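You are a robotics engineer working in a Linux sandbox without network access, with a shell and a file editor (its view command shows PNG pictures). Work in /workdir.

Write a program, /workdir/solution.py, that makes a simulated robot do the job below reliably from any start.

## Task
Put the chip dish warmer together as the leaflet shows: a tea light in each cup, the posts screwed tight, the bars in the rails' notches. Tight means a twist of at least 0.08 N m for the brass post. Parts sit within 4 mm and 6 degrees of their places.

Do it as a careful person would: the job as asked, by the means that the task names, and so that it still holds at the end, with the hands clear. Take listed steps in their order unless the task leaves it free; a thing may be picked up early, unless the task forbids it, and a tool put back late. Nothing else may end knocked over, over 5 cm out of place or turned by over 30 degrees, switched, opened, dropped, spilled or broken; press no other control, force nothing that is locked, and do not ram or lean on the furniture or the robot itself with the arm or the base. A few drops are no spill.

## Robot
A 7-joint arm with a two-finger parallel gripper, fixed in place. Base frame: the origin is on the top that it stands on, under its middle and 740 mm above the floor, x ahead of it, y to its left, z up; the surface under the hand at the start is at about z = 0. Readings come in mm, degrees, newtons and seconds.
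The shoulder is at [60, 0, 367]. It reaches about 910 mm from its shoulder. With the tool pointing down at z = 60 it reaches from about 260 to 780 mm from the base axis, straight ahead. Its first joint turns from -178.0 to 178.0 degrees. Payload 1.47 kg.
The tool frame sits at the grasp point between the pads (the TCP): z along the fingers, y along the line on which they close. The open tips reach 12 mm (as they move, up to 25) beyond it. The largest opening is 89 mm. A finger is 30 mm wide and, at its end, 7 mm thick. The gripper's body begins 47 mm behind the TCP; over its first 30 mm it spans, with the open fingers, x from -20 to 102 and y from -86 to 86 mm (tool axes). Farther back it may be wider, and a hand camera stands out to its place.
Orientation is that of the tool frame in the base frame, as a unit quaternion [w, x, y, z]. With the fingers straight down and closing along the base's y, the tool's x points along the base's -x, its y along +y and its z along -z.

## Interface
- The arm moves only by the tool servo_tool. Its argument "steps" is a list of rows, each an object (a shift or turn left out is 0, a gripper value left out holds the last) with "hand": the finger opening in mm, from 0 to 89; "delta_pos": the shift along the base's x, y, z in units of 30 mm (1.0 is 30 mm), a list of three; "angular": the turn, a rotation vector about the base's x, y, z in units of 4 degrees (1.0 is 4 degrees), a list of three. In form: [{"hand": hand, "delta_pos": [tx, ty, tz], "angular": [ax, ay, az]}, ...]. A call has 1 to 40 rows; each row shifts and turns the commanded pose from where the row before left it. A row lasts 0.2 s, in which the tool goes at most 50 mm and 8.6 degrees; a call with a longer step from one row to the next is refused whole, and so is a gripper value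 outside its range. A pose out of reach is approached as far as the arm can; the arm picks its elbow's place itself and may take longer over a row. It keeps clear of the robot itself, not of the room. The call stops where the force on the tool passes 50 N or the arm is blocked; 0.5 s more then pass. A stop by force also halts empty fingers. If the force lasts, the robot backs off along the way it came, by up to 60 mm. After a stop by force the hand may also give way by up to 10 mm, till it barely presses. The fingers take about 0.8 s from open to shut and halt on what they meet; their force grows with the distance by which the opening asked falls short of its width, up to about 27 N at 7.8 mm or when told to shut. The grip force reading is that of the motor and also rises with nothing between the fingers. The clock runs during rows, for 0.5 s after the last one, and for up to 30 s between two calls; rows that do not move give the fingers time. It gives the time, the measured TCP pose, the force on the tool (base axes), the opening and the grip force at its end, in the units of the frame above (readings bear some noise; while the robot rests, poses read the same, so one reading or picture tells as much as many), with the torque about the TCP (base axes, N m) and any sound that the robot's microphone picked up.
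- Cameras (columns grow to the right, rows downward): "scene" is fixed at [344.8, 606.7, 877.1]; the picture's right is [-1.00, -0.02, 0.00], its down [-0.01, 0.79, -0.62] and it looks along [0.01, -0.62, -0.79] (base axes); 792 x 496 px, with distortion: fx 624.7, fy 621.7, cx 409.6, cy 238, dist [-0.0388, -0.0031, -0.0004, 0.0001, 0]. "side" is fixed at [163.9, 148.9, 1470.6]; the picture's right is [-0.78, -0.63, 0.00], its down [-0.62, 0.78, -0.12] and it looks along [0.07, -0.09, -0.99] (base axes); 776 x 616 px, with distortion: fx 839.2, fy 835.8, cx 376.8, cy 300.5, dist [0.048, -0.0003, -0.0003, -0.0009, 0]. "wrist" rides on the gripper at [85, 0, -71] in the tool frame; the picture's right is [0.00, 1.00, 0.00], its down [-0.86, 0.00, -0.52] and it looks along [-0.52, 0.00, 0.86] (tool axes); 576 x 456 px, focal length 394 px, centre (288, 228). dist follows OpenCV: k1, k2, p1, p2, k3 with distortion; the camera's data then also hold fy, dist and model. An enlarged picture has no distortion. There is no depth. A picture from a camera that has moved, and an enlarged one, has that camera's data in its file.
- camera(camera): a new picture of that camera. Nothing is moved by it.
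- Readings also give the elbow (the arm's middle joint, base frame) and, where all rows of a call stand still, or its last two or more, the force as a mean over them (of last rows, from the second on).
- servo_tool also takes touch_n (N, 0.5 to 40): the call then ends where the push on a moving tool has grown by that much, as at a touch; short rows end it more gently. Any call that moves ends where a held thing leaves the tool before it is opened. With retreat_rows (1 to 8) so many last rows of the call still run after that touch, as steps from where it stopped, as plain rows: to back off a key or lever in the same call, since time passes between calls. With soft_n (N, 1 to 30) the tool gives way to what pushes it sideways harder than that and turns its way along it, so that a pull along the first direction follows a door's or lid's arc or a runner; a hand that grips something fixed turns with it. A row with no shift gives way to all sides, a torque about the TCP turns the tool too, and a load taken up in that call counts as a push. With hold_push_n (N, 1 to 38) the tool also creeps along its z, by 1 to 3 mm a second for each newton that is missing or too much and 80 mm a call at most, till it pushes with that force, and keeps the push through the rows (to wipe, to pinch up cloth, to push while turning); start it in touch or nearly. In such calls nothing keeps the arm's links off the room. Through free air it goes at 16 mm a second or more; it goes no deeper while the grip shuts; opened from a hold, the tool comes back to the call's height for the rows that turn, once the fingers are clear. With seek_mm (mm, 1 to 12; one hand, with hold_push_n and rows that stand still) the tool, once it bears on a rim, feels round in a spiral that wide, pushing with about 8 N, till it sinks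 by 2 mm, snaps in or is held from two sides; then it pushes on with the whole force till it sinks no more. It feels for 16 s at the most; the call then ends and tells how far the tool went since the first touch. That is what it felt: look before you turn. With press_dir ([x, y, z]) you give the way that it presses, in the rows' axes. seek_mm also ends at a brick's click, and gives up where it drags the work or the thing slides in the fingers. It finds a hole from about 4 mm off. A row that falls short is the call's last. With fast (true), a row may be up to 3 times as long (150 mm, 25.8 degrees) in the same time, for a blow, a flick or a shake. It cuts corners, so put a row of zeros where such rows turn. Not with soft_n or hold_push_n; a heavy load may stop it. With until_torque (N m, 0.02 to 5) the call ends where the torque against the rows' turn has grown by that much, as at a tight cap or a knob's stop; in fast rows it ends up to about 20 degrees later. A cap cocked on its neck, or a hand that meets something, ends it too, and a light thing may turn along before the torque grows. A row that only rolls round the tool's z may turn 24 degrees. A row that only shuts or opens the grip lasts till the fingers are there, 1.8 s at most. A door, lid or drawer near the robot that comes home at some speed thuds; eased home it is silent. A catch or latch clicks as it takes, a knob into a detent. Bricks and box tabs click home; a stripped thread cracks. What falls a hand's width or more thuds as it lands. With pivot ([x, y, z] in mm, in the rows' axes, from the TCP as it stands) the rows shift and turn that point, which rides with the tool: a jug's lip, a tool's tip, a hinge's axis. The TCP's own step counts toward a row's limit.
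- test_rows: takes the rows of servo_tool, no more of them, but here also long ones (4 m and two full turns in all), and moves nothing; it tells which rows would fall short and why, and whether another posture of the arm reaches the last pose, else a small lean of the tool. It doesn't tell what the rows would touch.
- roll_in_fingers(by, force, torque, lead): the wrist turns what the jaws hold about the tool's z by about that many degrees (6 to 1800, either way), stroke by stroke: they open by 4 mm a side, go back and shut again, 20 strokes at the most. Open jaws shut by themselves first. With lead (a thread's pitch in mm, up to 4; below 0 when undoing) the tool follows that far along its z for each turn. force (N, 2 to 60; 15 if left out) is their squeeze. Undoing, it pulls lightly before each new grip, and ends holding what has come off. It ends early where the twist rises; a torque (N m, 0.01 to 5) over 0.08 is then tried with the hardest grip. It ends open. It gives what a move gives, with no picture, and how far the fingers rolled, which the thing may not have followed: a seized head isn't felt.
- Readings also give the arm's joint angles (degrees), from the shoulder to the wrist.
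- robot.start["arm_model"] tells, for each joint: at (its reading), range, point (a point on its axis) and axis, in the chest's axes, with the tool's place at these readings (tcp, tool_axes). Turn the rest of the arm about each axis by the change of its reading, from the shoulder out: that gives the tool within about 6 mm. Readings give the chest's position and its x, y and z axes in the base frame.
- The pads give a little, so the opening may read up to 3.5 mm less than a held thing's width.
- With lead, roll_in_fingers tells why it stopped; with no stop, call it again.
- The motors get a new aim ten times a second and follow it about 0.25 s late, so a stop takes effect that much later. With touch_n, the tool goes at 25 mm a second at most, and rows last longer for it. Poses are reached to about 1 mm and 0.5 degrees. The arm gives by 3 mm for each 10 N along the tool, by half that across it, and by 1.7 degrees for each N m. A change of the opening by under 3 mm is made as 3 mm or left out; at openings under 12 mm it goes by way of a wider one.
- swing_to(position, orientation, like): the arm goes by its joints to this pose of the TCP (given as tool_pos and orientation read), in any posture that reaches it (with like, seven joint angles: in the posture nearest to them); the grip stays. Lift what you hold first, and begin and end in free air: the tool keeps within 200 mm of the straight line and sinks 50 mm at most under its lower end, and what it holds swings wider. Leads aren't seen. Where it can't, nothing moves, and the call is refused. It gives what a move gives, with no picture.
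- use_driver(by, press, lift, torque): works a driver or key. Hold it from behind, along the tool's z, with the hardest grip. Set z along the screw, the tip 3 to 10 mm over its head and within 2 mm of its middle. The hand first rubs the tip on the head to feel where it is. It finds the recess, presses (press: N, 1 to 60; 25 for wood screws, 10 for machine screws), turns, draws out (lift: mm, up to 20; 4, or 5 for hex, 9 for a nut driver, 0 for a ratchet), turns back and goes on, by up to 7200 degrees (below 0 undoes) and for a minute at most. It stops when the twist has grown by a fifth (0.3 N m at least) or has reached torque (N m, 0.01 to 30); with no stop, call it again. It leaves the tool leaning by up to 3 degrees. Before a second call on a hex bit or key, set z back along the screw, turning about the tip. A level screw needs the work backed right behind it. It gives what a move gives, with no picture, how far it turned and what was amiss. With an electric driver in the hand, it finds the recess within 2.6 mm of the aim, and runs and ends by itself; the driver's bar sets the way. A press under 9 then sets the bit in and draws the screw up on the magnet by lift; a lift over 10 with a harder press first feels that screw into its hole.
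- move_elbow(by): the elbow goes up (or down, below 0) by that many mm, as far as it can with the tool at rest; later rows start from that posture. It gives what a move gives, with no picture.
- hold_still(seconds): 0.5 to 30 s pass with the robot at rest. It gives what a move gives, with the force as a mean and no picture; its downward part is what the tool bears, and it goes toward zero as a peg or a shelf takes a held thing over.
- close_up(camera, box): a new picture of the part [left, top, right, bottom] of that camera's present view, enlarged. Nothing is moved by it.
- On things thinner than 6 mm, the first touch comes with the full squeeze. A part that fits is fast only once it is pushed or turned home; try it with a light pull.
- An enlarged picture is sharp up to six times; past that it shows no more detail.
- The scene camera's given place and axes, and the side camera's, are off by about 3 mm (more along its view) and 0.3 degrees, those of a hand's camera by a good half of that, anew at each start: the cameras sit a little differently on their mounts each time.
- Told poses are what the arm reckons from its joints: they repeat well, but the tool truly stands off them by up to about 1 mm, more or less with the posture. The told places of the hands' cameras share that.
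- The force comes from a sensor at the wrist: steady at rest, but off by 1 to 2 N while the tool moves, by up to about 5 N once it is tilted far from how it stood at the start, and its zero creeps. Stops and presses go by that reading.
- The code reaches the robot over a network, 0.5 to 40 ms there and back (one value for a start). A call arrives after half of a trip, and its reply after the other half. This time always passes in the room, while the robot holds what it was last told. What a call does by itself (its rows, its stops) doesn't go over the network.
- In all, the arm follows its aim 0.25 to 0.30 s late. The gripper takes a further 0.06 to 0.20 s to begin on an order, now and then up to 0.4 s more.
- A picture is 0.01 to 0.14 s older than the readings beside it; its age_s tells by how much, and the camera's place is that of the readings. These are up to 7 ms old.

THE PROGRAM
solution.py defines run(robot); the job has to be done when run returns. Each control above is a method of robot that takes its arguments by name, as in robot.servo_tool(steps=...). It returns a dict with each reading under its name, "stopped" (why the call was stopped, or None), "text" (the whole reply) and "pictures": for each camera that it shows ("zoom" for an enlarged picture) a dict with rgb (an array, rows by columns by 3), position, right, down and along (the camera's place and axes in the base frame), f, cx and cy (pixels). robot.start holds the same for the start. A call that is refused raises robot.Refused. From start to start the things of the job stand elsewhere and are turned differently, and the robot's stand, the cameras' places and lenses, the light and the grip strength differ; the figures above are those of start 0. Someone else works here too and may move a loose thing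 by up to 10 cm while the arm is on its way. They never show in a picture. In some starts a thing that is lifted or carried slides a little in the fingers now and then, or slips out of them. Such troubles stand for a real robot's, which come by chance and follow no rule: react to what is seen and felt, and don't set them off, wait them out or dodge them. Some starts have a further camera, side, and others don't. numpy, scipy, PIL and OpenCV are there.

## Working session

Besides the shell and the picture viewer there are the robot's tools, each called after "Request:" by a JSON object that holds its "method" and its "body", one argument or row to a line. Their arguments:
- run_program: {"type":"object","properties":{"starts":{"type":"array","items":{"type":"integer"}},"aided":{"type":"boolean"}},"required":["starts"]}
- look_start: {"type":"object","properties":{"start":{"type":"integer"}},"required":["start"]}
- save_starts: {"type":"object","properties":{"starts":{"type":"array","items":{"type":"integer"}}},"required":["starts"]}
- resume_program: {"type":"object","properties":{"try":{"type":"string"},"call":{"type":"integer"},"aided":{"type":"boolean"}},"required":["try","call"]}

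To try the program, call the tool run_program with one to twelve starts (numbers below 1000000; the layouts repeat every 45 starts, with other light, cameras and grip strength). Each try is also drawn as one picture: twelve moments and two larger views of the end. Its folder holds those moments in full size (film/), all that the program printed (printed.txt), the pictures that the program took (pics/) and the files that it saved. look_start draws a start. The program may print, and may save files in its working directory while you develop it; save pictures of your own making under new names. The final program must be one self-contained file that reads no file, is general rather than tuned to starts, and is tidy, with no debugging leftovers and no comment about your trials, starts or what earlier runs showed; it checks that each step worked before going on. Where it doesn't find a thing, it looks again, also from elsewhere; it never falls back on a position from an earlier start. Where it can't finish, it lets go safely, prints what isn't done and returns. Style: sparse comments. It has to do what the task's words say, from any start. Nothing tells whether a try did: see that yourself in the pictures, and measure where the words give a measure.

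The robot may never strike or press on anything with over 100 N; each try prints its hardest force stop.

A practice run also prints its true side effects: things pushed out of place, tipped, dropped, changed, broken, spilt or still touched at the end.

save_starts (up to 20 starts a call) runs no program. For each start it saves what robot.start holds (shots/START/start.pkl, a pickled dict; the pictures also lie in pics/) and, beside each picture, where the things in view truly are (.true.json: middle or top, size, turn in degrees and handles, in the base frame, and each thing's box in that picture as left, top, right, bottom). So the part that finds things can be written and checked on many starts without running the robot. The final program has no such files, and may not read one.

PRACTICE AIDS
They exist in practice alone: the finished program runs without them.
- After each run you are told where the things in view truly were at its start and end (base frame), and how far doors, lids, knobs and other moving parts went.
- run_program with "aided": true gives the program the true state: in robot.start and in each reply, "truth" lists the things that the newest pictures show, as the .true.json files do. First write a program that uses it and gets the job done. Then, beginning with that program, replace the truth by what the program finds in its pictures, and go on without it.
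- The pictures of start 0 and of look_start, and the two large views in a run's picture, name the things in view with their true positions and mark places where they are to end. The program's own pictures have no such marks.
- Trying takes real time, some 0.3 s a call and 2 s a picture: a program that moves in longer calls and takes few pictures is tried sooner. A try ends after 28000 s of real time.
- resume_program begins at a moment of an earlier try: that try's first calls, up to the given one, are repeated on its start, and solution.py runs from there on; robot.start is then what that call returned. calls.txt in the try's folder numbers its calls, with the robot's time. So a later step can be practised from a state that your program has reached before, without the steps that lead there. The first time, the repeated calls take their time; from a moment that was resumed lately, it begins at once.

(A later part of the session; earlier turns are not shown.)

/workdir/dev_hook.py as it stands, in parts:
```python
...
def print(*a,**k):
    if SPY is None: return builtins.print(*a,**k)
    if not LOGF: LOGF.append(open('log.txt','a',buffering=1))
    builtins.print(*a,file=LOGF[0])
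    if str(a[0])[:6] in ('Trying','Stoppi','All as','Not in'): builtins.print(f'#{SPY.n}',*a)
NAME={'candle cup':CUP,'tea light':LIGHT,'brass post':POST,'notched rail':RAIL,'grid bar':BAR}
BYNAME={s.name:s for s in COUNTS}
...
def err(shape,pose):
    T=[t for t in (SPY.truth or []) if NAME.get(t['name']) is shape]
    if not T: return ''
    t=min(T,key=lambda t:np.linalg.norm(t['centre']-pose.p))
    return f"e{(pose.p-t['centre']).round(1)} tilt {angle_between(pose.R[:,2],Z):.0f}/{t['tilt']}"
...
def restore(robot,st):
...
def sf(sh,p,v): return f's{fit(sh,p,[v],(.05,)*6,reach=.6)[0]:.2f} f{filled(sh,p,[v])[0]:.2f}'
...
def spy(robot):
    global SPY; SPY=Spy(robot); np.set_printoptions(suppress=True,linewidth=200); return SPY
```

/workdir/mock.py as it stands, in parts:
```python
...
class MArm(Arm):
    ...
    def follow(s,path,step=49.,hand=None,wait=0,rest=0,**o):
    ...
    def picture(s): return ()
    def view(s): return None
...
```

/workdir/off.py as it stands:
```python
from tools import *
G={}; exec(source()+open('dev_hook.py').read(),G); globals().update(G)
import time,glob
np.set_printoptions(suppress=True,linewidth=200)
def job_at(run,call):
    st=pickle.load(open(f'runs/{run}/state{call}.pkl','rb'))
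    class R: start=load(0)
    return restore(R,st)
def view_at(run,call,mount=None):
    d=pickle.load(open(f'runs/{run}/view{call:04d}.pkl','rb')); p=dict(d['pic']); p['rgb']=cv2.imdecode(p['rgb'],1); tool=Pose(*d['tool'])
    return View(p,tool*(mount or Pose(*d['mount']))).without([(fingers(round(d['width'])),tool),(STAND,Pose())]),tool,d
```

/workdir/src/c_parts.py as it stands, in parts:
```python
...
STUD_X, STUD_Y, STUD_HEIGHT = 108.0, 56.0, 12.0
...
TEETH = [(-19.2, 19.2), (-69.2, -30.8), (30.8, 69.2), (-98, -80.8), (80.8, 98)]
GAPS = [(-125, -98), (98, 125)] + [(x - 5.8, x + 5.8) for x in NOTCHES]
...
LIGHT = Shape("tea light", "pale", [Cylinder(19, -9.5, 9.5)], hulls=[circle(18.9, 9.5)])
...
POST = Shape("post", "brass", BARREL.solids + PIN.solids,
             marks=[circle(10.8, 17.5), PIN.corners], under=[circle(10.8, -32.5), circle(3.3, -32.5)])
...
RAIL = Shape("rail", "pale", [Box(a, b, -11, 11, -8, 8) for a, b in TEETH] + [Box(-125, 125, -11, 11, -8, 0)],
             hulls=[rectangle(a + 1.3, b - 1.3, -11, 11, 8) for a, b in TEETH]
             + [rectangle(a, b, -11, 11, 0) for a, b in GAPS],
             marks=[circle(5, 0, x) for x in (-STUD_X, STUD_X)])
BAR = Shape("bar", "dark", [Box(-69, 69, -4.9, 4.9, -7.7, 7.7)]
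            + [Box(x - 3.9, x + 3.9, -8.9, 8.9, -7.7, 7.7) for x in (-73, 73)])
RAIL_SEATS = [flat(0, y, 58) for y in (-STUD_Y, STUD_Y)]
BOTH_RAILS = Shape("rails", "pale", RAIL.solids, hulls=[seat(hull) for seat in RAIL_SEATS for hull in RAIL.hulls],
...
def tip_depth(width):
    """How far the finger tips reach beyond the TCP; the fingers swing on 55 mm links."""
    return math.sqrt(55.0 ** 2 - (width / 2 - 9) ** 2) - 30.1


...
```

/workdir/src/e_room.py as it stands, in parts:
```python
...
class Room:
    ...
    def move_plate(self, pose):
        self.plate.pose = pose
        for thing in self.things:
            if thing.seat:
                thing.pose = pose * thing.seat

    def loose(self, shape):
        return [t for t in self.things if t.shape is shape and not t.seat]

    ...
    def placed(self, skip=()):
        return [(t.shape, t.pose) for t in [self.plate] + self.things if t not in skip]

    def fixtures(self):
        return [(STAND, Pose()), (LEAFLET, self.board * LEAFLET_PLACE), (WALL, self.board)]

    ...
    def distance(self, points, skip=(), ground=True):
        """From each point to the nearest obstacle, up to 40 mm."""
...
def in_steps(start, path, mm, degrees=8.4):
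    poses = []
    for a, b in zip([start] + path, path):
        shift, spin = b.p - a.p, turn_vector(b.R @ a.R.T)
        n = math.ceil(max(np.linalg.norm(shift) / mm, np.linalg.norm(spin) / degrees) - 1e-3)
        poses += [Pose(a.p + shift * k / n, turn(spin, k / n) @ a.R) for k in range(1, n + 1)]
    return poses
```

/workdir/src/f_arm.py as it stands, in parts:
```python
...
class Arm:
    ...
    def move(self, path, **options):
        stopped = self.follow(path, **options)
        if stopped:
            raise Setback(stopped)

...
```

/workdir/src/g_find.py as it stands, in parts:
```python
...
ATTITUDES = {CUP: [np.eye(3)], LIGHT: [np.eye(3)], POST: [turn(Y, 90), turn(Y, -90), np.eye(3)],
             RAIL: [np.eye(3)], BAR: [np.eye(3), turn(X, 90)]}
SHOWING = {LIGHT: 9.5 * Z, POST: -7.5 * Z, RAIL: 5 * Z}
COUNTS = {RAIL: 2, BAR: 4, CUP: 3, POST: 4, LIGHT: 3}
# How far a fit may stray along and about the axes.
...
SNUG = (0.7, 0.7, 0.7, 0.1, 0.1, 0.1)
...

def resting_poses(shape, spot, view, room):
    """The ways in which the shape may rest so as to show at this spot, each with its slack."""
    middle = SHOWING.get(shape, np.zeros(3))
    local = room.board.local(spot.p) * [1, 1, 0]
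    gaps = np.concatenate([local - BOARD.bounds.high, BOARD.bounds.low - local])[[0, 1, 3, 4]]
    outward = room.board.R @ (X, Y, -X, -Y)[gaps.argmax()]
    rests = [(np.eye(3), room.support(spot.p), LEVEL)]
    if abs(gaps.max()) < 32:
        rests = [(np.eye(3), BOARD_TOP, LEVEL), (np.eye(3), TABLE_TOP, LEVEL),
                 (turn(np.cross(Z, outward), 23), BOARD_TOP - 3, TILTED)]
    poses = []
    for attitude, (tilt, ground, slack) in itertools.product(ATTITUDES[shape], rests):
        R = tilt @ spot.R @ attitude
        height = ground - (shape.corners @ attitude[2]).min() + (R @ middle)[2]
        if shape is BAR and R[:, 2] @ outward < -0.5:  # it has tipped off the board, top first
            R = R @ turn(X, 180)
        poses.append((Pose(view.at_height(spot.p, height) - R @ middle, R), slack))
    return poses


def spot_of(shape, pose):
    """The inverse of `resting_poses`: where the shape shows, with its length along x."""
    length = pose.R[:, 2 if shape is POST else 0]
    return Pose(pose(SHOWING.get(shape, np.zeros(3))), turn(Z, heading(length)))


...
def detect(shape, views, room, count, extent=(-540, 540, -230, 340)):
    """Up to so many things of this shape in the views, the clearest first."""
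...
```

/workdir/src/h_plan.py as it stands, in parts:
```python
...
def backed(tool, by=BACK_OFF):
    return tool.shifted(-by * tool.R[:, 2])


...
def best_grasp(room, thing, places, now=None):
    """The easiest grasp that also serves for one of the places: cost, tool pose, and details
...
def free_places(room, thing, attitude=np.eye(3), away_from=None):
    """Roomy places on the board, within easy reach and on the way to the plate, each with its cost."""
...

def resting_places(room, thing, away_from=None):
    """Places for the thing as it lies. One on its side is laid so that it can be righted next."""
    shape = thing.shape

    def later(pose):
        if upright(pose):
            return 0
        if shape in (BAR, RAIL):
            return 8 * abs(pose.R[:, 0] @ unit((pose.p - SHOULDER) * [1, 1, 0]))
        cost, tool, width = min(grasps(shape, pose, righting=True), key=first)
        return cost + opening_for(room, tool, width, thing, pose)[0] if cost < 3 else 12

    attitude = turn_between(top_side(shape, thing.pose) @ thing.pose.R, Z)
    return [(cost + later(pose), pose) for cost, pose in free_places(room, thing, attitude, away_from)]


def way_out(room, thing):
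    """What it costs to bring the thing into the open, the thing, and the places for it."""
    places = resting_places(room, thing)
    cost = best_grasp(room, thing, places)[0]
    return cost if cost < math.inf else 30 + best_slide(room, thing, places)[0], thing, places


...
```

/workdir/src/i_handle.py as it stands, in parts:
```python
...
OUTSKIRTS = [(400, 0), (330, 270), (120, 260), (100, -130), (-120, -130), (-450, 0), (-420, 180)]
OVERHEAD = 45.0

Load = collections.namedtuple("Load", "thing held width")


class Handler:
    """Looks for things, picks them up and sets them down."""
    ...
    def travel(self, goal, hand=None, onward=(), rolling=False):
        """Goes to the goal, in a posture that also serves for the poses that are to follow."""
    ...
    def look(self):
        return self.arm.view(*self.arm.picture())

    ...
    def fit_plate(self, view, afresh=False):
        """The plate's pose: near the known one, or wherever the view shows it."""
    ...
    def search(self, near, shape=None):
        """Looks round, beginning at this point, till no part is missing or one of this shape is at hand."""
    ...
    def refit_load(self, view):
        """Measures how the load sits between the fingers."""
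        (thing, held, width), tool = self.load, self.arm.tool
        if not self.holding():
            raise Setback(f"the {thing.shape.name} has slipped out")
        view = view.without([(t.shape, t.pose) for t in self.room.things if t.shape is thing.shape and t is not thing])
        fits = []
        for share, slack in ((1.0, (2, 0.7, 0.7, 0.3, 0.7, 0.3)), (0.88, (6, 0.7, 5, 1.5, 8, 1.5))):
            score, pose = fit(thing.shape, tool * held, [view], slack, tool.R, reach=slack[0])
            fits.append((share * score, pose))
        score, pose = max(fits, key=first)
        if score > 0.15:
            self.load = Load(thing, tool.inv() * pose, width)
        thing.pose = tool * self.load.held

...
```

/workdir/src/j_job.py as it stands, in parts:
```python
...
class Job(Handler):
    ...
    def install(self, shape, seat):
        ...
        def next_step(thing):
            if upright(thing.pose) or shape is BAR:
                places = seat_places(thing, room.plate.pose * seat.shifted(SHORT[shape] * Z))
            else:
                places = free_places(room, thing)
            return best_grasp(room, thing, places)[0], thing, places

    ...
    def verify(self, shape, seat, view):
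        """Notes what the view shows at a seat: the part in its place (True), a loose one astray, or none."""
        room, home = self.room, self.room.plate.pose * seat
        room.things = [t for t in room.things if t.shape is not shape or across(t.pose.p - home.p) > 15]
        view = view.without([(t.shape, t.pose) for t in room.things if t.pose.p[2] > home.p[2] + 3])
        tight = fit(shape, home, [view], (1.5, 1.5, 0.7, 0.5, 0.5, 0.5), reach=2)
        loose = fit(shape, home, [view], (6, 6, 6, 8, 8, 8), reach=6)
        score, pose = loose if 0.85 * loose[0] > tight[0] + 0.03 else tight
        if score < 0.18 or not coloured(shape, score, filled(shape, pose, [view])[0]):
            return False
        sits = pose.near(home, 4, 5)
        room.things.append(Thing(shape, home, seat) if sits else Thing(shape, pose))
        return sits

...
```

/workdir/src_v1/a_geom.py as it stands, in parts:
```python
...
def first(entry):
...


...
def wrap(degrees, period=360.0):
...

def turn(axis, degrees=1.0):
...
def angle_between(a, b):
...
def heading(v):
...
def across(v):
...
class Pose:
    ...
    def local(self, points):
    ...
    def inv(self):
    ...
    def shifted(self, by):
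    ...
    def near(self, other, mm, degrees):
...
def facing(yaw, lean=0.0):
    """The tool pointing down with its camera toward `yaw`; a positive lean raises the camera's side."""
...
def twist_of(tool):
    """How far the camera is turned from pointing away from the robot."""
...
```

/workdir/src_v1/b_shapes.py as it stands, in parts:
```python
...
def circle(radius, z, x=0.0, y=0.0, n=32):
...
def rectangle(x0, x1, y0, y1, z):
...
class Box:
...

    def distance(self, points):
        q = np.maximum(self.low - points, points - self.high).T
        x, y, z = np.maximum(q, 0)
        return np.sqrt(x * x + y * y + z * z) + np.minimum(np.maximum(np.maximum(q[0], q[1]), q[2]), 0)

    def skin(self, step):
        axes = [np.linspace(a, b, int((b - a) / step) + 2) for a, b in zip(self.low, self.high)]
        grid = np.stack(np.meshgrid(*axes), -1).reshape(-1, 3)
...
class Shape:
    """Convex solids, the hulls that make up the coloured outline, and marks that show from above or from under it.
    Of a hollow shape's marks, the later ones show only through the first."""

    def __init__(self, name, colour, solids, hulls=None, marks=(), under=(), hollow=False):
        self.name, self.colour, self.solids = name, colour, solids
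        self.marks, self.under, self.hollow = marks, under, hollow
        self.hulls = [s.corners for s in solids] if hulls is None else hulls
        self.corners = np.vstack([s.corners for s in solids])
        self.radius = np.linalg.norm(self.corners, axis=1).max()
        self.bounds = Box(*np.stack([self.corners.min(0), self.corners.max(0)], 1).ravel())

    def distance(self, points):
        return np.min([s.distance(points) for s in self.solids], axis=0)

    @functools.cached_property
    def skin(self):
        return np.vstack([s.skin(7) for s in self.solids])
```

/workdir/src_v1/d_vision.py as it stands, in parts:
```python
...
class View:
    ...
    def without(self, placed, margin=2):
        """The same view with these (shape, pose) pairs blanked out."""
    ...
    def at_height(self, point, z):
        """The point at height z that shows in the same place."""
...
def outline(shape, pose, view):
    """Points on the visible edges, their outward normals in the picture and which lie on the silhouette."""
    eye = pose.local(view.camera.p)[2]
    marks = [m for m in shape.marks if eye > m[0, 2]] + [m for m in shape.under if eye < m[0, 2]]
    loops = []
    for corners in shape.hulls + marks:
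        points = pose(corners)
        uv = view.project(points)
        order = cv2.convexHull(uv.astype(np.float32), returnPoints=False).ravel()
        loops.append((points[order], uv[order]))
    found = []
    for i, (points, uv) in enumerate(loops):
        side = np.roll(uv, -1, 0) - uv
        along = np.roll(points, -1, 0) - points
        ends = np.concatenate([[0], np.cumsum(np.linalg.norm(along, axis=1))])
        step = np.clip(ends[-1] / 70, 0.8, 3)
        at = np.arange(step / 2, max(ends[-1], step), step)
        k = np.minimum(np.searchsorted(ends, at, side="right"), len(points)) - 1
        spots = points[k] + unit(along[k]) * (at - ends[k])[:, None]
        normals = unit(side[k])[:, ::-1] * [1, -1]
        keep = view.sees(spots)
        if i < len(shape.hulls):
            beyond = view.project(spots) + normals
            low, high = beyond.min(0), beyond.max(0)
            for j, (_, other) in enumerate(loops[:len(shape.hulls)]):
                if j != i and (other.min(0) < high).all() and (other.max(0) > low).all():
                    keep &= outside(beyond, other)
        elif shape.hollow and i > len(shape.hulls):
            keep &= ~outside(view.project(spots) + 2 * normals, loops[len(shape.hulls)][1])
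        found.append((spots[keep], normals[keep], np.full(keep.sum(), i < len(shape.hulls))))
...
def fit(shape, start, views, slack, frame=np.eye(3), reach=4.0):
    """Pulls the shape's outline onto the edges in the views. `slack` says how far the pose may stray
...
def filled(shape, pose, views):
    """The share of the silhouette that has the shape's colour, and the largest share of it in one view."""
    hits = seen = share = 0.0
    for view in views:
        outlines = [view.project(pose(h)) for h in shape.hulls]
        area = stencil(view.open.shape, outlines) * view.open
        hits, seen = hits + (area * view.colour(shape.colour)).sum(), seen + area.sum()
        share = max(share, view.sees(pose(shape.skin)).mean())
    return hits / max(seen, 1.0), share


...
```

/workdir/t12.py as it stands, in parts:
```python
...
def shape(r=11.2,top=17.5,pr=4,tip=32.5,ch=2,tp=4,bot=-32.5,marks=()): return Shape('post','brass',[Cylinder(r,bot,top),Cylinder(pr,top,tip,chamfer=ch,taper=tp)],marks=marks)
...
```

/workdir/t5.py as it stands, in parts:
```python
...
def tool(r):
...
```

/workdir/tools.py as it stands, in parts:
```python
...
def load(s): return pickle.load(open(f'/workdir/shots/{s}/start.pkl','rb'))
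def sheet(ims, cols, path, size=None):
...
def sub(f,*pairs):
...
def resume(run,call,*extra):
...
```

```bash
cd /workdir && cat > t34.py <<'E'
from off import *
import re
for f in sorted(glob.glob('runs/04[0-9]_*/log.txt')):
    run=f.split('/')[1]; L=open(f).read().split('\n'); last=None
    for i,l in enumerate(L):
        m=re.search(r'#(\d+) picked (.+?) at \[(.*?)\]',l)
        if m: last=m
        if 'servo_tool stopped' in l and 'held thing' in l and 'Trying' in L[i+1]:
            c=int(re.search(r'#(\d+)',l)[1]); sh=BYNAME[last[2]]
            vs=[v for v in sorted(glob.glob(f'runs/{run}/view*.pkl')) if int(v[-8:-4])>c]
            pv=[v for v in sorted(glob.glob(f'runs/{run}/view*.pkl')) if int(v[-8:-4])<c][-1]
            st=max(int(s.split('state')[1][:-4]) for s in glob.glob(f'runs/{run}/state*.pkl') if int(s.split('state')[1][:-4])<c)
            job=job_at(run,st); known=[t.pose.p for t in job.room.things if t.shape is sh]
            T=[t for v in vs[:2] for t in pickle.load(open(v,'rb'))['truth'] if NAME.get(t['name']) is sh]
            t=max(T,key=lambda t:min(np.linalg.norm(k-t['centre']) for k in known))
            print(run,c,last[2],'row',re.search(r'row (\d+)',l)[1],'from',job.room.plate.pose.local(np.array(last[3].split(),float)).round(),'to',job.room.plate.pose.local(t['centre']).round(),'tilt',t['tilt'])
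E
python3 t34.py; python3 -c "
from tools import *
import glob
fs=sorted(glob.glob('runs/049_start26/o03[6-9]*.jpg')); print(fs)
sheet([cv2.imread(f)[:,:,::-1] for f in fs[:8]],4,'v/a.png',(480,380))"
```

```text
045_start57 257 post row 8 from [315.  32.  18.] to [182. -36.  19.] tilt 0
045_start57 319 bar row 1 from [-320.  196.   -6.] to [-161.  141.   -6.] tilt 0
045_start69 241 post row 1 from [360.  49.  -3.] to [367. 268. -13.] tilt 90
045_start69 355 bar row 5 from [-354.  205.   -6.] to [-341.  195.   -5.] tilt 90
046_start48 339 bar row 7 from [-210.  164.   -6.] to [-236.   72.   -5.] tilt 90
046_start58 230 post row 11 from [256.  59.  -3.] to [266.  12.  -3.] tilt 90
046_start58 256 post row 2 from [270.  -1.  -3.] to [272.  -7.  -3.] tilt 90
046_start63 211 post row 13 from [434. -32. -13.] to [337.  21.  -3.] tilt 90
046_start77 212 post row 4 from [206. -85.  18.] to [260. 121.  -3.] tilt 90
046_start82 442 bar row 4 from [-177.  105.   -5.] to [-186.  109.   -4.] tilt 90
046_start88 151 post row 12 from [229. 136. -13.] to [265.  26.  -3.] tilt 90
046_start88 314 post row 4 from [318.  31.  19.] to [-106.   57.   33.] tilt 0
046_start98 327 bar row 4 from [-285.  157.   -6.] to [-301.  131.   -6.] tilt 0
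046_start98 344 bar row 8 from [-340.  172.   -7.] to [-328.   68.   -7.] tilt 0
049_start26 126 post row 5 from [299. 106.  -6.] to [331.  69.  -3.] tilt 89
049_start26 150 post row 8 from [324.  23.  18.] to [196. -45.  19.] tilt 0
049_start26 295 post row 4 from [238. -58.  -3.] to [235. -67.  -3.] tilt 90
049_start26 363 rail row 5 from [-282.  -24.   -6.] to [-254.  -20.   -3.] tilt 90
049_start35 45 cup row 6 from [379. -62.  -7.] to [281. -79.  -7.] tilt 0
049_start6 367 bar row 4 from [-207.  168.   -6.] to [-227.  161.   -6.] tilt 0
049_start63 55 rail row 4 from [-211.  -28.   -5.] to [-279.   61.   -5.] tilt 0
['runs/049_start26/o0360_70.jpg', 'runs/049_start26/o0368_71.jpg', 'runs/049_start26/o0368_72.jpg', 'runs/049_start26/o0368_73.jpg', 'runs/049_start26/o0370_74.jpg', 'runs/049_start26/o0372_75.jpg', 'runs/049_start26/o0374_76.jpg', 'runs/049_start26/o0376_77.jpg', 'runs/049_start26/o0380_78.jpg', 'runs/049_start26/o0384_79.jpg', 'runs/049_start26/o0386_80.jpg', 'runs/049_start26/o0388_81.jpg', 'runs/049_start26/o0390_82.jpg', 'runs/049_start26/o0392_83.jpg', 'runs/049_start26/o0396_84.jpg']
```

View /workdir/v/a.png

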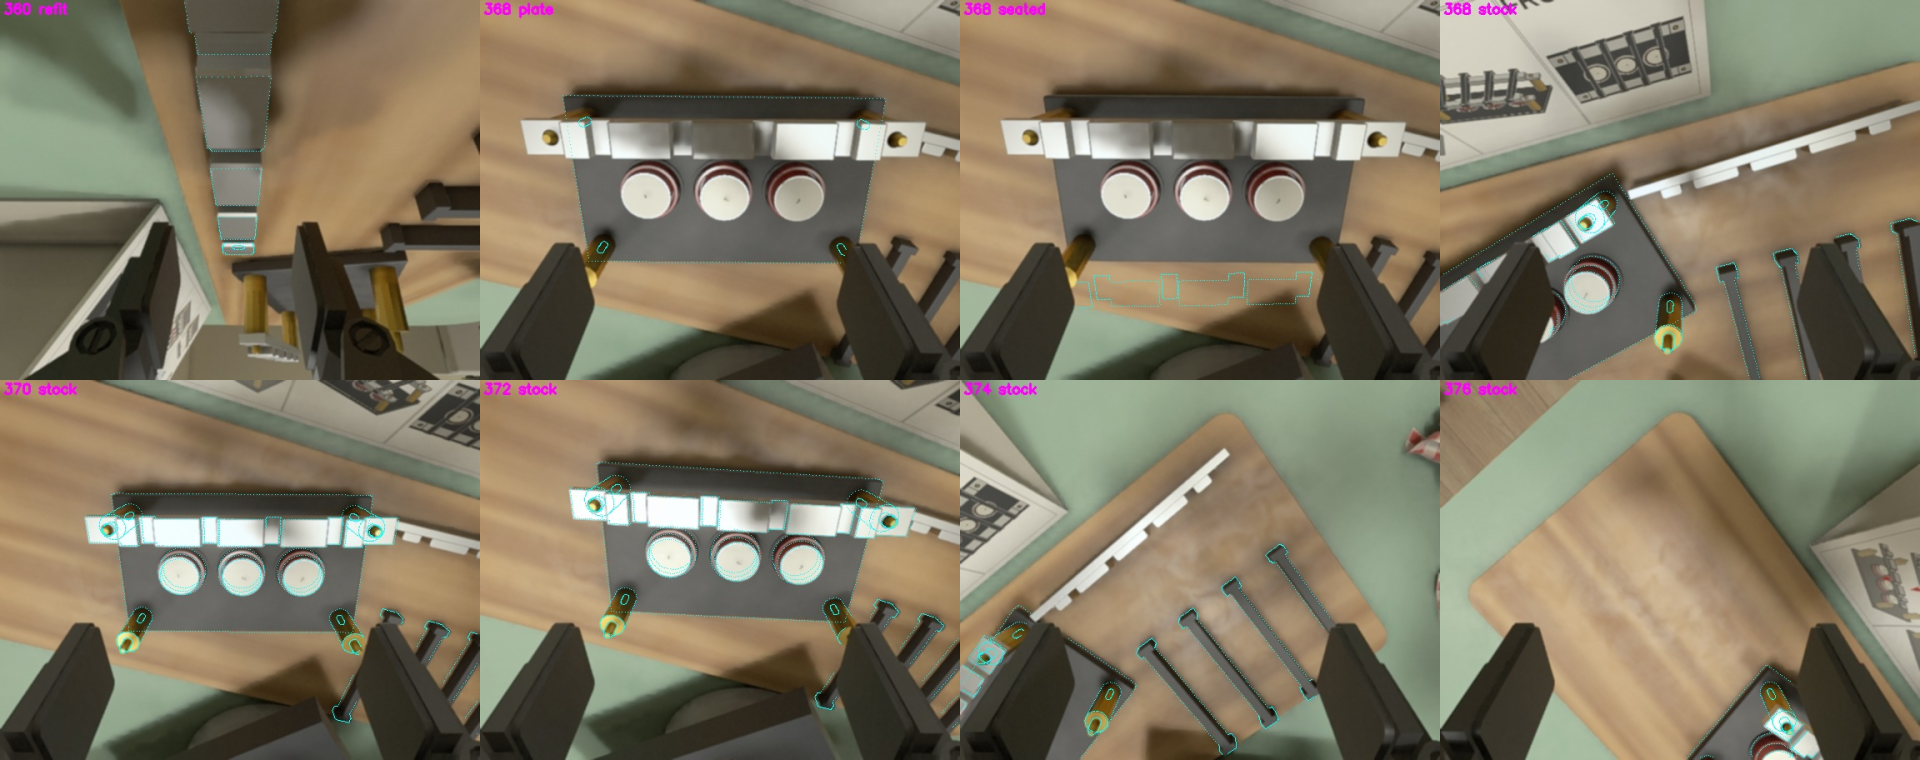

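```bash
cd /workdir && cp -r src src_v2 && python3 - <<'E'
from tools import *
sub('b','''    Of a hollow shape's marks, the later ones show only through the first."""

    def __init__(self, name, colour, solids, hulls=None, marks=(), under=(), hollow=False):
        self.name, self.colour, self.solids = name, colour, solids
        self.marks, self.under, self.hollow = marks, under, hollow
''','''    Of a hollow shape's marks, the later ones show only through the first. A polished shape shows its colour only
    on top; its `flanks` take the hulls' place when it lies on its side."""

    def __init__(self, name, colour, solids, hulls=None, marks=(), under=(), hollow=False, flanks=None):
        self.name, self.colour, self.solids = name, colour, solids
        self.marks, self.under, self.hollow, self.flanks = marks, under, hollow, flanks
''','''    def distance(self, points):
        return np.min([s.distance(points) for s in self.solids], axis=0)
''','''    def distance(self, points):
        return np.min([s.distance(points) for s in self.solids], axis=0)

    def hulls_at(self, pose):
        slope = pose.R[2, 1]
        return self.flanks[int(slope > 0)] if self.flanks and abs(slope) > 0.75 else self.hulls
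''')
sub('c','''             marks=[circle(5, 0, x) for x in (-STUD_X, STUD_X)])
''','''             marks=[circle(5, 0, x) for x in (-STUD_X, STUD_X)],
             flanks=[[Box(a, b, y, y, -8, top).corners for spans, top in ((TEETH, 8), (GAPS, 0)) for a, b in spans]
                     for y in (-11, 11)])
''','''            + [Box(x - 3.9, x + 3.9, -8.9, 8.9, -7.7, 7.7) for x in (-73, 73)])
''','''            + [Box(x - 3.9, x + 3.9, -8.9, 8.9, -7.7, 7.7) for x in (-73, 73)],
            marks=[rectangle(x - 3.9, x + 3.9, -8.9, 8.9, 7.7) for x in (-73, 73)])
''')
s=open('src/d_vision.py').read()
s=s.replace('''    loops = []
    for corners in shape.hulls + marks:''','''    hulls, loops = shape.hulls_at(pose), []
    for corners in hulls + marks:''').replace('len(shape.hulls)','len(hulls)').replace('for h in shape.hulls]','for h in shape.hulls_at(pose)]')
open('src/d_vision.py','w').write(s)
sub('g','''             RAIL: [np.eye(3)], BAR: [np.eye(3), turn(X, 90)]}
SHOWING = {LIGHT: 9.5 * Z, POST: -7.5 * Z, RAIL: 5 * Z}
''','''             RAIL: [np.eye(3), turn(X, 90), turn(X, -90)], BAR: [np.eye(3), turn(X, 90)]}
''','''def resting_poses(shape, spot, view, room):
    """The ways in which the shape may rest so as to show at this spot, each with its slack."""
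    middle = SHOWING.get(shape, np.zeros(3))
''','''def showing(shape, R):
    """From the shape's centre to the middle of what shows of it."""
    return {LIGHT: 9.5 * Z, POST: -7.5 * R[:, 2], RAIL: 5 * Z}.get(shape, 0 * Z)


def resting_poses(shape, spot, view, room):
    """The ways in which the shape may rest so as to show at this spot, each with its slack."""
''','''        height = ground - (shape.corners @ attitude[2]).min() + (R @ middle)[2]
''','''        middle = showing(shape, R)
        height = ground - (shape.corners @ attitude[2]).min() + middle[2]
''','''Pose(view.at_height(spot.p, height) - R @ middle, R)''','''Pose(view.at_height(spot.p, height) - middle, R)''',
'''    return Pose(pose(SHOWING.get(shape, np.zeros(3))), turn(Z, heading(length)))''','''    return Pose(pose.p + showing(shape, pose.R), turn(Z, heading(length)))''')
sub('i','''        fits = []
        for share, slack in ((1.0, (2, 0.7, 0.7, 0.3, 0.7, 0.3)), (0.88, (6, 0.7, 5, 1.5, 8, 1.5))):
            score, pose = fit(thing.shape, tool * held, [view], slack, tool.R, reach=slack[0])
''','''        tries = [(1.0, held, (2, 0.7, 0.7, 0.3, 0.7, 0.3)), (0.88, held, (6, 0.7, 5, 1.5, 8, 1.5))]
        tries += [(0.95, held * Pose(by), (2, 0.7, 1.5, 0.3, 4, 0.3)) for by in SLIPS.get(thing.shape, ())]
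        fits = []
        for share, start, slack in tries:
            score, pose = fit(thing.shape, tool * start, [view], slack, tool.R, reach=slack[0])
''','''OVERHEAD = 45.0
''','''OVERHEAD = 45.0
# How a load may have slid along its length.
SLIPS = {BAR: np.outer((-6, -3, 3, 6), X), RAIL: np.outer((-6, -3, 3, 6), X), POST: np.outer(range(-20, 0, 4), Z)}
''')
sub('h','''def resting_places(room''','''def righting_places(room, thing):
    """Where a thing on its side can be stood up. A rail is let go halfway and falls the rest."""
    if thing.shape is not RAIL:
        return free_places(room, thing)
    places = free_places(room, thing, turn(X, math.copysign(42, thing.pose.R[2, 1])))
    return [(cost + lift / 3, pose.shifted(lift * Z)) for cost, pose in places[:30] for lift in (3, 7, 11)]


def resting_places(room''')
sub('j','''                places = free_places(room, thing)
''','''                places = righting_places(room, thing)
''')
E
grep -n "SHOWING" src/*.py *.py | grep -v "^solution\|^t[0-9]" | head; cat > t35.py <<'E'
from off import *
run='049_start26'; job=job_at(run,368); room=job.room
for c in (366,374,380,384):
    try: v,tool,d=view_at(run,c,job.arm.mount)
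    except Exception as e: print(c,e); continue
    SPY=G['SPY']=type('S',(),dict(n=c,truth=d['truth'],t=0))
    f=detect(RAIL,[v.without(room.placed([room.plate])+room.fixtures()[:2])],room,1)
    print(c,[(err(RAIL,t.pose),sf(RAIL,t.pose,v),t.pose.R[:,2].round(2)) for t in f])
    if f: th=f[0]
room.things.append(th); t0=time.time()
pl=righting_places(room,th); print(len(pl)); c,tool,det=best_grasp(room,th,pl); print(c,time.time()-t0)
if tool: print(tool.p,twist_of(tool),det[:2],det[2].p,det[2].R[:,2],(det[2]*tool.inv()*th.pose).p)
print(way_out(room,th)[0])
E
python3 t35.py; rm -f o0*.jpg log.txt
```

```text
(no output)
```

```bash
cd /workdir && sed -i "s/SPY=G\['SPY'\]=type.*/G['SPY']=type('S',(),dict(n=c,truth=d['truth'],t=0))/; 1a from builtins import print" t35.py && python3 t35.py; rm -f log.txt
```

```text
366 [('e[-1.3  0.2 -0. ] tilt 90/90', 's0.66 f1.00', array([-0.74,  0.68, -0.  ]))]
374 [('e[-0.8  0.4 -0.2] tilt 90/90', 's0.58 f1.00', array([-0.74,  0.68, -0.  ]))]
380 [('e[-69.1 -72.7  -0. ] tilt 90/90', 's0.55 f0.96', array([-0.74,  0.68,  0.  ]))]
384 []
90
8.988714383838426 0.8487842082977295
[ 108.86103916 -426.70303971   45.85381503] -49.088935566196426 (16, 38) [435.21196677  51.91951237  46.96845527] [-0.19269585 -0.7177032  -0.6691565 ] [430.41559197  34.05522772  30.31254218]
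8.27950968526262
```

```bash
cd /workdir && cat > t36.py <<'E'
# regression: close refits of bars and rails on recorded views
from off import *
from builtins import print
import re,sys
worst=[]
for f in sorted(glob.glob('runs/04[2-9]_*/log.txt')+glob.glob('runs/05*/log.txt'))[int(sys.argv[1])::2]:
    run=f.split('/')[1]
    for l in open(f):
        m=re.search(r'#(\d+) refit (bar|rail) e\[(.*?)\] tilt (\d+)/(\d+) s(\S+)',l)
        if not m: continue
        c=int(m[1]); view,tool,d=view_at(run,c); shape=BYNAME[m[2]]
        st=max(int(s.split('state')[1][:-4]) for s in glob.glob(f'runs/{run}/state*.pkl') if int(s.split('state')[1][:-4])<c)
        job=job_at(run,st); th=min(job.room.loose(shape),key=lambda t:across(t.pose.p-tool.p),default=None)
        t=min((t for t in d['truth'] if NAME.get(t['name']) is shape),key=lambda t:across(t['centre']-tool.p))
        if not th or across(th.pose.p-t['centre'])>8: continue
        try:
            Handler.__dict__['refit'].__closure__[0].cell_contents(job,th,[view]); e=np.abs(th.pose.p-t['centre']).max(); tilt=angle_between(th.pose.R[:,2],Z)
            sc=fit(shape,th.pose,[view],SNUG,reach=1)[0]; worst.append((round(sc,2),shape.name))
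            if e>2 or abs(wrap(tilt-t['tilt'],180))>6: print(run,c,shape.name,round(e,1),round(tilt),t['tilt'],m[3],m[6])
        except Setback as s: print(run,c,s,m[6])
print(len(worst),sorted(worst)[:8])
E
(python3 t36.py 0 > o1.txt 2>&1 & python3 t36.py 1 > o2.txt 2>&1; wait); cat o1.txt o2.txt; sed -i '2a from builtins import print' t23.py; (timeout 400 python3 t23.py 0 46 > o1.txt 2>&1 & timeout 400 python3 t23.py 1 46 > o2.txt 2>&1; wait); cat o1.txt o2.txt | sed 's/np.float64//g'
```

```text
99 [(0.4, 'rail'), (0.41, 'rail'), (0.42, 'bar'), (0.42, 'bar'), (0.42, 'bar'), (0.42, 'bar'), (0.42, 'rail'), (0.42, 'rail')]
116 [(0.36, 'bar'), (0.36, 'bar'), (0.37, 'bar'), (0.4, 'bar'), (0.41, 'bar'), (0.41, 'bar'), (0.41, 'bar'), (0.41, 'bar')]
046_start23 16 [((1.1), 'rail'), ((1.4), 'post')]
046_start48 16 [((1.7), 'tea light'), ((1.7), 'tea light')]
046_start74 15 [((1.5), 'bar'), ((3.0), 'post')]
046_start79 16 [((2.0), 'cup'), ((2.3), 'cup')]
046_start98 16 [((1.3), 'post'), ((4.7), 'post')]
049_start15 12 [((1.4), 'post'), ((2.0), 'post')]
049_start22 16 [((1.7), 'tea light'), ((10.7), 'post')]
049_start31 15 [((2.1), 'post'), ((2.6), 'cup')]
049_start6 16 [((1.3), 'tea light'), ((1.6), 'cup')]
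049_start7 16 [((1.7), 'tea light'), ((3.8), 'cup')]
049_start98 16 [((1.2), 'bar'), ((1.2), 'post')]
046_start47 16 [((0.8), 'tea light'), ((1.0), 'bar')]
046_start63 16 [((4.6), 'tea light'), ((7.3), 'rail')]
046_start77 16 [((1.9), 'cup'), ((2.7), 'cup')]
046_start83 16 [((1.4), 'tea light'), ((1.5), 'tea light')]
047_start0 16 [((1.8), 'tea light'), ((1.9), 'cup')]
049_start17 16 [((1.0), 'tea light'), ((1.2), 'cup')]
049_start26 15 [((1.7), 'tea light'), ((2.0), 'post')]
049_start35 16 [((2.3), 'cup'), ((2.5), 'tea light')]
049_start63 16 [((1.8), 'bar'), ((4.0), 'tea light')]
049_start9 16 [((1.3), 'bar'), ((1.3), 'tea light')]
```

```bash
cd /workdir && for r in 049_start15 049_start31 049_start26 046_start74 046_start63; do grep -m2 "stock" runs/$r/log.txt | cut -c1-60; done; grep -h "refit bar" runs/04[2-9]*/log.txt | grep -o " s0\.[0-9]*" | sort | head -8 | tr '\n' ' '; grep -h "seated bar True" runs/04[2-9]*/log.txt | awk '{print $5}' | sort | head -20 | tr '\n' ' '
```

```text
  stock 15
  stock [('rai', 168, -380, 18), ('bar', 21, -270, 17), ('ba
  stock 15
  stock [('rai', 168, -380, 18), ('rai', 123, -334, 18), ('b
  stock 16
  stock [('rai', 121, -334, 18), ('rai', 167, -379, 18), ('b
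  stock 16
  stock 16
  stock [('rai', 123, -334, 18), ('rai', 186, -354, 18), ('b
 s0.38  s0.39  s0.41  s0.44  s0.44  s0.45  s0.45  s0.46 0.19 0.21 0.22 0.22 0.22 0.23 0.24 0.24 0.24 0.24 0.24 0.24 0.24 0.24 0.24 0.24 0.24 0.25 0.25 0.25 
```

```bash
cd /workdir && python3 - <<'E'
from tools import *
sub('c',''' for x in (-73, 73)],
            marks=[rectangle(x - 3.9, x + 3.9, -8.9, 8.9, 7.7) for x in (-73, 73)])
''',''' for x in (-73, 73)])
# From close by, the tops of a bar's heads show even against the dark plate.
CLOSE_UP = {BAR: Shape("bar", "dark", BAR.solids, marks=[head.corners[4:] for head in BAR.solids[1:]])}
''')
sub('i','''            score, pose = fit(thing.shape, tool * start, [view], slack''','''            score, pose = fit(CLOSE_UP.get(thing.shape, thing.shape), tool * start, [view], slack''')
E
grep -B4 -A9 "sit right" runs/049_start22/log.txt runs/049_start31/log.txt | cut -c24-190; grep -c "sit right" runs/04[2-9]*/log.txt | grep -v ":0"; python3 -c "
from tools import *
import glob
fs=sorted(glob.glob('runs/049_start22/o0309*.jpg'))+sorted(glob.glob('runs/049_start22/o031[0-9]*.jpg'))[1:3]+sorted(glob.glob('runs/049_start31/o0131*.jpg'))+sorted(glob.glob('runs/049_start31/o013[2-9]*.jpg'))[1:3]; print(fs)
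sheet([cv2.imread(f)[:,:,::-1] for f in fs[:6]],3,'v/a.png')"
```

```text
t-  #301 plate [-0.1  1.1  0.1] 0.01 s0.46 f0.99
t-  #306 above 7.1 F [-0.2 -0.1 -0.7] J [ 40. -54. -88. 164. -77.  56.  46.]
t-  #307 servo_tool stopped: stopped in row 3: it sank and bears again, or is held from two sides; the commanded pose is now the measured o [0.1, 1.1, -2.2]
t-  #309 seated bar False 0.31 f0.99 [-2.4  2.7  0.1] [ 1.2 -0.7 -0.3] e[-1.   3.4 -0.4] tilt 0/0
t:Trying again: the bar doesn't sit right.
t-  #313 plate [-1.7 -0.4 -0. ] -0.31 s0.30 f0.98
t-  #313 seated bar True 0.31 f0.98 [ 0.5  0.8 -0.4] [0.5 1.6 0.2] e[-1.6  1.8 -0.4] tilt 0/0
t-  stock [('bar', 60, -231, 18), ('bar', 99, -191, 18), ('bar', -17, -333, 18)]
t--- #313 t=664 recover
t-  #315 refit bar e[-0.1  0.5 -0.1] tilt 0/0 s0.55 f0.97 
t-  #317 picked bar at [  60. -230.   18.] lean -10 twist 45 w 9.9 Fz -1.7
t-  #319 load bar shift [ 1.  -0.2  0. ] [-0.  -0.1 -0.1] e[-0.4  0.9 -0.3] tilt 0/1 w 9.9 s0.33 f0.99
t-  #319 plate [ 1.6  0.1 -0. ] 0.3 s0.68 f0.98
t-  #324 above 0.4 F [ 0.2  1.2 -1.6] J [ 62. -37. -93. 157. -54.  48.  44.]

t-  #124 load tea light shift [ 0.6  0.1 -0. ] [ 0. -0.  0.] e[0.8 0.5 1.3] tilt 0/1 w 38.1 s0.53 f0.78
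t-  #124 plate [-1.2  0.1  0. ] -0.01 s0.45 f0.98
t-  #129 above -0.6 F [-0.2 -0.5 -0.2] J [  60.  -50. -127.  162.  -76.   15.  -48.]
t-  #131 seated tea light False 0.74 f1.00 [-1.3 -0.8  3.5] [0.4 0.5 0.2] e[ 0.2  1.3 -0.3] tilt 0/0
t:Trying again: the tea light doesn't sit right.
t-  #136 plate [0.3 0.8 0. ] 0.12 s0.39 f0.99
t-  #136 seated tea light False 0.46 f1.00 [-1.1 -1.4  0.2] [ 1.2 -1.9  0. ] e[-0.5  1.9 -0.3] tilt 0/0
t-  stock [('rai', 168, -380, 18), ('rai', 123, -334, 18), ('bar', 60, -230, 18), ('bar', -19, -309, 18), ('bar', 100, -190, 18), ('bar', 20, -270, 18), ('pos', 393, 1
t--- #136 t=234 recover
t-  #138 SWING True [ 11. -53. -31. 157. -30.  64.  26.] -> [ 55. -48. -56. 139. -39.  77.  35.] off 4.0 2s w88
t-  #140 refit tea light e[2.  0.4 3.2] tilt 2/0 s0.70 f0.97 
t-  #142 picked tea light at [327. -59.  41.] lean 1 twist 28 w 38.1 Fz 0.0
t-  #144 load tea light shift [ 0.8 -0.1  0.2] [-0.   0.1  0. ] e[ 3.  -0.8  3. ] tilt 1/2 w 38.1 s0.49 f0.78
t-  #144 plate [ 0.4 -0.4  0. ] -0.09 s0.44 f0.99
runs/049_start22/log.txt:1
runs/049_start31/log.txt:1
['runs/049_start22/o0309_60.jpg', 'runs/049_start22/o0313_62.jpg', 'runs/049_start22/o0313_63.jpg', 'runs/049_start31/o0131_32.jpg', 'runs/049_start31/o0136_34.jpg', 'runs/049_start31/o0136_35.jpg']
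```

View /workdir/v/a.png

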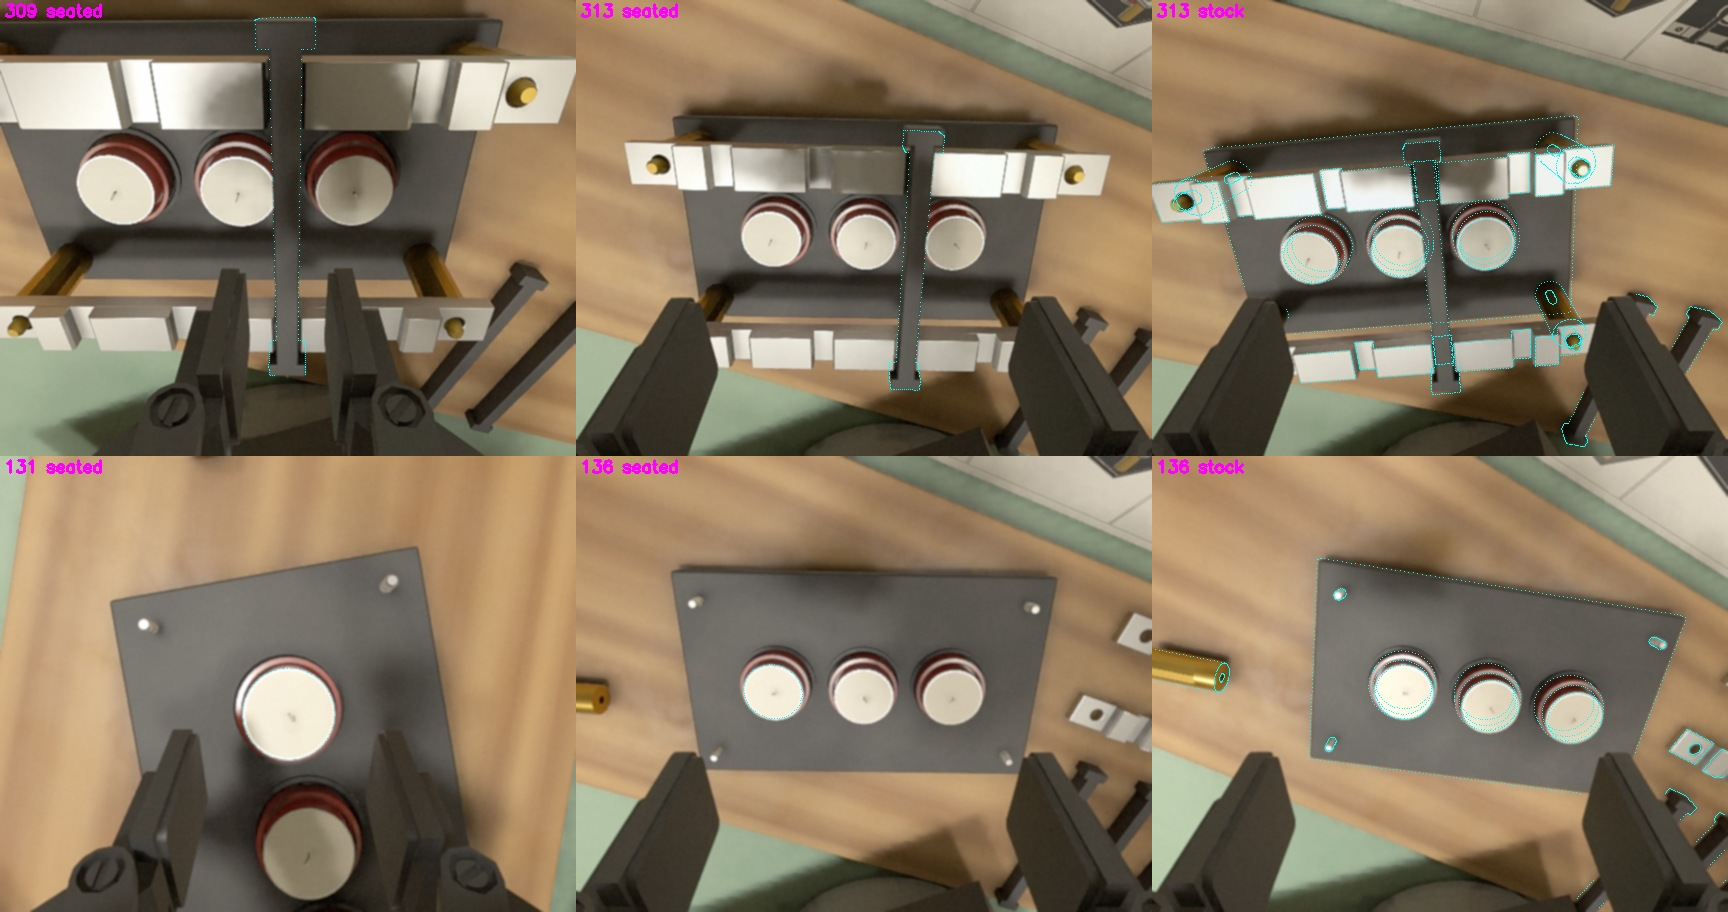

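```bash
cd /workdir && python3 - <<'E'
from tools import *
sub('j','''        sits = pose.near(home, 4, 5)
''','''        sits = pose.near(home, 6, 9) if shape is LIGHT else pose.near(home, 4, 5)  # glare swells a tea light
''')
E
cat dev_c.py; cat > dev_i.py <<'E'

def run(robot):
    job=restore(spy(robot),STATE); arm=job.arm; room=job.room
    stud=(-108.,-56.,0); target=np.array([302.07,-233.28,24.]); width=5.8
    way, height = heading(target - room.plate.pose(stud)), (tip_depth(width) + 2) * Z
    tool = min((Pose(room.plate.pose(stud) + height, facing(way + side)) for side in (90, -90)), key=strain)
    job.travel(backed(tool), width + 22, onward=[tool, tool.shifted(target - room.plate.pose(stud))])
    room.move_plate(job.fit_plate(job.look()))
    tool = Pose(room.plate.pose(stud) + height, tool.R)
    arm.move([backed(tool, 18), tool], step=5, touch_n=6)
    arm.move([], hand=0)
    end = Pose((*target[:2], tool.p[2]), tool.R); builtins.print(tool.p,end.p,way,arm.width)
    for i,p in enumerate(in_steps(arm.aim,[end],4)):
        r=arm.follow([p],rest=0); builtins.print(i,arm.tool.p,arm.force,arm.torque,arm.width,arm.joints.round(),r and r[:60])
        if i in (6,8,9,10) or r: robot.close_up(camera='scene',box=[330,60,560,260]); arm.picture()
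        if r: break
    arm.move([backed(arm.aim)], step=15, hand=width + 22, wait=2)
E
python3 -c "from tools import *; resume('049_start63',22,'dev_i.py')"
```

```text
def run(robot):
    if robot.start["time"]<1: return _run(spy(robot)),report()
    job=restore(spy(robot),STATE)
    job.survey=job.slide_plate=lambda: None
    if 'SETUP' in globals(): SETUP(job)
    try: job.assemble()
    except Setback as e: print('STOP',e)
    job.withdraw(); print([s.name for s,_ in job.open_seats()]); report()
```

Request:
{"method": "resume_program", "body": {
  "try": "049_start63",
  "call": 22,
  "aided": true
}}

```text
start 63: the program ran to its end; ended at 91 s after 34 calls; force stops 0; side effects: none; picture: runs/050_start63/film.png
truly, at the start (base frame, mm): candle cup middle [556.0, 97.0, 17.0], turned -136.0 degrees; tea light middle [538.0, 205.0, 18.0], turned 97.0 degrees; candle cup middle [497.0, 138.0, 17.0], turned 140.0 degrees; tea light middle [619.0, 128.0, 17.0], turned -47.0 degrees; candle cup middle [455.0, -54.0, 17.0], turned 49.0 degrees; tea light middle [365.0, 59.0, 20.0], turned -39.0 degrees; notched rail middle [231.0, -312.0, 18.0], turned 38.0 degrees; notched rail middle [122.0, -334.0, 18.0], turned -135.0 degrees; grid bar middle [99.0, -191.0, 18.0], turned -135.0 degrees; grid bar middle [59.0, -231.0, 18.0], turned -135.0 degrees; grid bar middle [20.0, -270.0, 18.0], turned -135.0 degrees; grid bar middle [-48.0, -344.0, 18.0], turned -131.0 degrees; brass post middle [514.0, 267.0, 11.0], turned -60.0 degrees; brass post middle [391.0, 208.0, 21.0], turned -152.0 degrees; brass post middle [395.0, 106.0, 21.0], turned -94.0 degrees; brass post middle [328.0, 146.0, 21.0], turned 12.0 degrees
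truly, at the end (base frame, mm): candle cup middle [557.0, 97.0, 17.0], turned -136.0 degrees; tea light middle [538.0, 205.0, 18.0], turned 96.0 degrees; candle cup middle [497.0, 138.0, 17.0], turned 140.0 degrees; tea light middle [619.0, 128.0, 17.0], turned -47.0 degrees; candle cup middle [456.0, -54.0, 17.0], turned 49.0 degrees; tea light middle [365.0, 59.0, 20.0], turned -39.0 degrees; notched rail middle [185.0, -354.0, 18.0], turned 45.0 degrees; notched rail middle [125.0, -365.0, 18.0], turned -135.0 degrees; grid bar middle [99.0, -191.0, 18.0], turned -135.0 degrees; grid bar middle [60.0, -231.0, 18.0], turned -135.0 degrees; grid bar middle [20.0, -270.0, 18.0], turned -135.0 degrees; grid bar middle [-48.0, -344.0, 18.0], turned -131.0 degrees; brass post middle [514.0, 267.0, 11.0], turned -60.0 degrees; brass post middle [391.0, 208.0, 21.0], turned -152.0 degrees; brass post middle [395.0, 106.0, 21.0], turned -94.0 degrees; brass post middle [328.0, 146.0, 21.0], turned 12.0 degrees
 -207.52681218   50.3334167 ] [ 302.07      -233.28        50.3334167] -18.478429037616127 5.7
0 [ 225.3 -207.3   49.9] [-10.3   3.9   4.4] [-0.01  0.11 -0.02] 5.7 [  48.  -35. -120.  159.  -86.   30.  117.] None
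1 [ 230.2 -209.3   49.7] [-6.6  1.7  2.3] [0.01 0.06 0.  ] 5.7 [  49.  -36. -120.  158.  -86.   31.  118.] None
2 [ 234.5 -211.3   49.6] [-5.2  0.5  1. ] [-0.02  0.03  0.01] 5.7 [  50.  -36. -120.  157.  -86.   31.  118.] None
3 [ 238.  -212.4   49.4] [-7.   1.  -0.2] [-0.02  0.02 -0.01] 5.7 [  51.  -37. -120.  157.  -85.   32.  118.] None
4 [ 242.2 -213.7   49.4] [-5.2 -0.1  2.1] [ 0.02  0.02 -0.03] 5.7 [  52.  -37. -120.  156.  -85.   32.  119.] None
5 [ 246.7 -214.6   49.1] [-3.5  0.8 -0.5] [-0.11 -0.03 -0.01] 5.7 [  52.  -38. -120.  156.  -85.   32.  119.] None
6 [ 249.6 -215.7   49.2] [-4.9  2.6  0.3] [-0.01 -0.03  0.  ] 5.7 [  53.  -38. -120.  155.  -84.   33.  119.] None
7 [ 254.2 -216.7   48.7] [-4.7  1.5  4.9] [ 0.1   0.08 -0.04] 5.7 [  54.  -39. -120.  155.  -84.   33.  119.] None
8 [ 257.1 -217.9   49. ] [-4.3  1.3 -0.5] [ 0.09  0.08 -0.02] 5.7 [  54.  -39. -120.  154.  -84.   34.  119.] None
9 [ 260.7 -218.8   49. ] [-5.3  3.3 -0.5] [ 0.03  0.   -0.06] 5.7 [  55.  -40. -120.  154.  -84.   34.  119.] None
10 [ 264.4 -219.9   49. ] [-4.5  3.3  0.1] [0.08 0.12 0.01] 5.7 [  56.  -40. -120.  153.  -83.   34.  119.] None
11 [ 268.4 -220.5   49. ] [-3.5  3.8 -0.1] [ 0.09  0.11 -0.01] 5.2 [  56.  -40. -120.  152.  -83.   34.  119.] None
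12 [ 272.8 -222.4   49. ] [-3.   2.9 -0.2] [0.02 0.04 0.03] 5.2 [  57.  -41. -120.  152.  -83.   35.  120.] None
13 [ 275.  -223.1   48.8] [-4.9  4.2 -0.1] [0.08 0.05 0.  ] 5.2 [  58.  -41. -120.  151.  -82.   35.  119.] None
14 [ 278.9 -224.6   49.1] [-4.5  3.3 -0.2] [-0.01  0.04  0.02] 5.7 [  58.  -42. -120.  151.  -82.   36.  120.] None
15 [ 283.3 -226.1   49.1] [-3.   3.3 -0.1] [ 0.03  0.07 -0.02] 5.7 [  59.  -42. -120.  150.  -82.   36.  120.] None
16 [ 285.9 -226.4   49. ] [-4.4  4.5  0.1] [0.08 0.02 0.03] 5.7 [  60.  -42. -120.  150.  -81.   36.  120.] None
17 [ 288.8 -227.1   48.9] [-5.8  4.3  0.2] [0.02 0.02 0.03] 5.7 [  60.  -43. -120.  149.  -81.   37.  120.] None
18 [ 293.8 -228.5   49. ] [-3.9  4.3  0.4] [ 0.05 -0.03  0.03] 5.7 [  61.  -43. -120.  148.  -81.   37.  120.] None
19 [ 297.4 -230.1   49. ] [-3.4  4.3  0. ] [0.07 0.04 0.03] 5.7 [  62.  -44. -120.  148.  -80.   37.  120.] None
20 [ 300.8 -231.1   49. ] [-3.9  4.4  0.3] [0.05 0.   0.03] 5.7 [  62.  -44. -120.  147.  -80.   38.  120.] None
```

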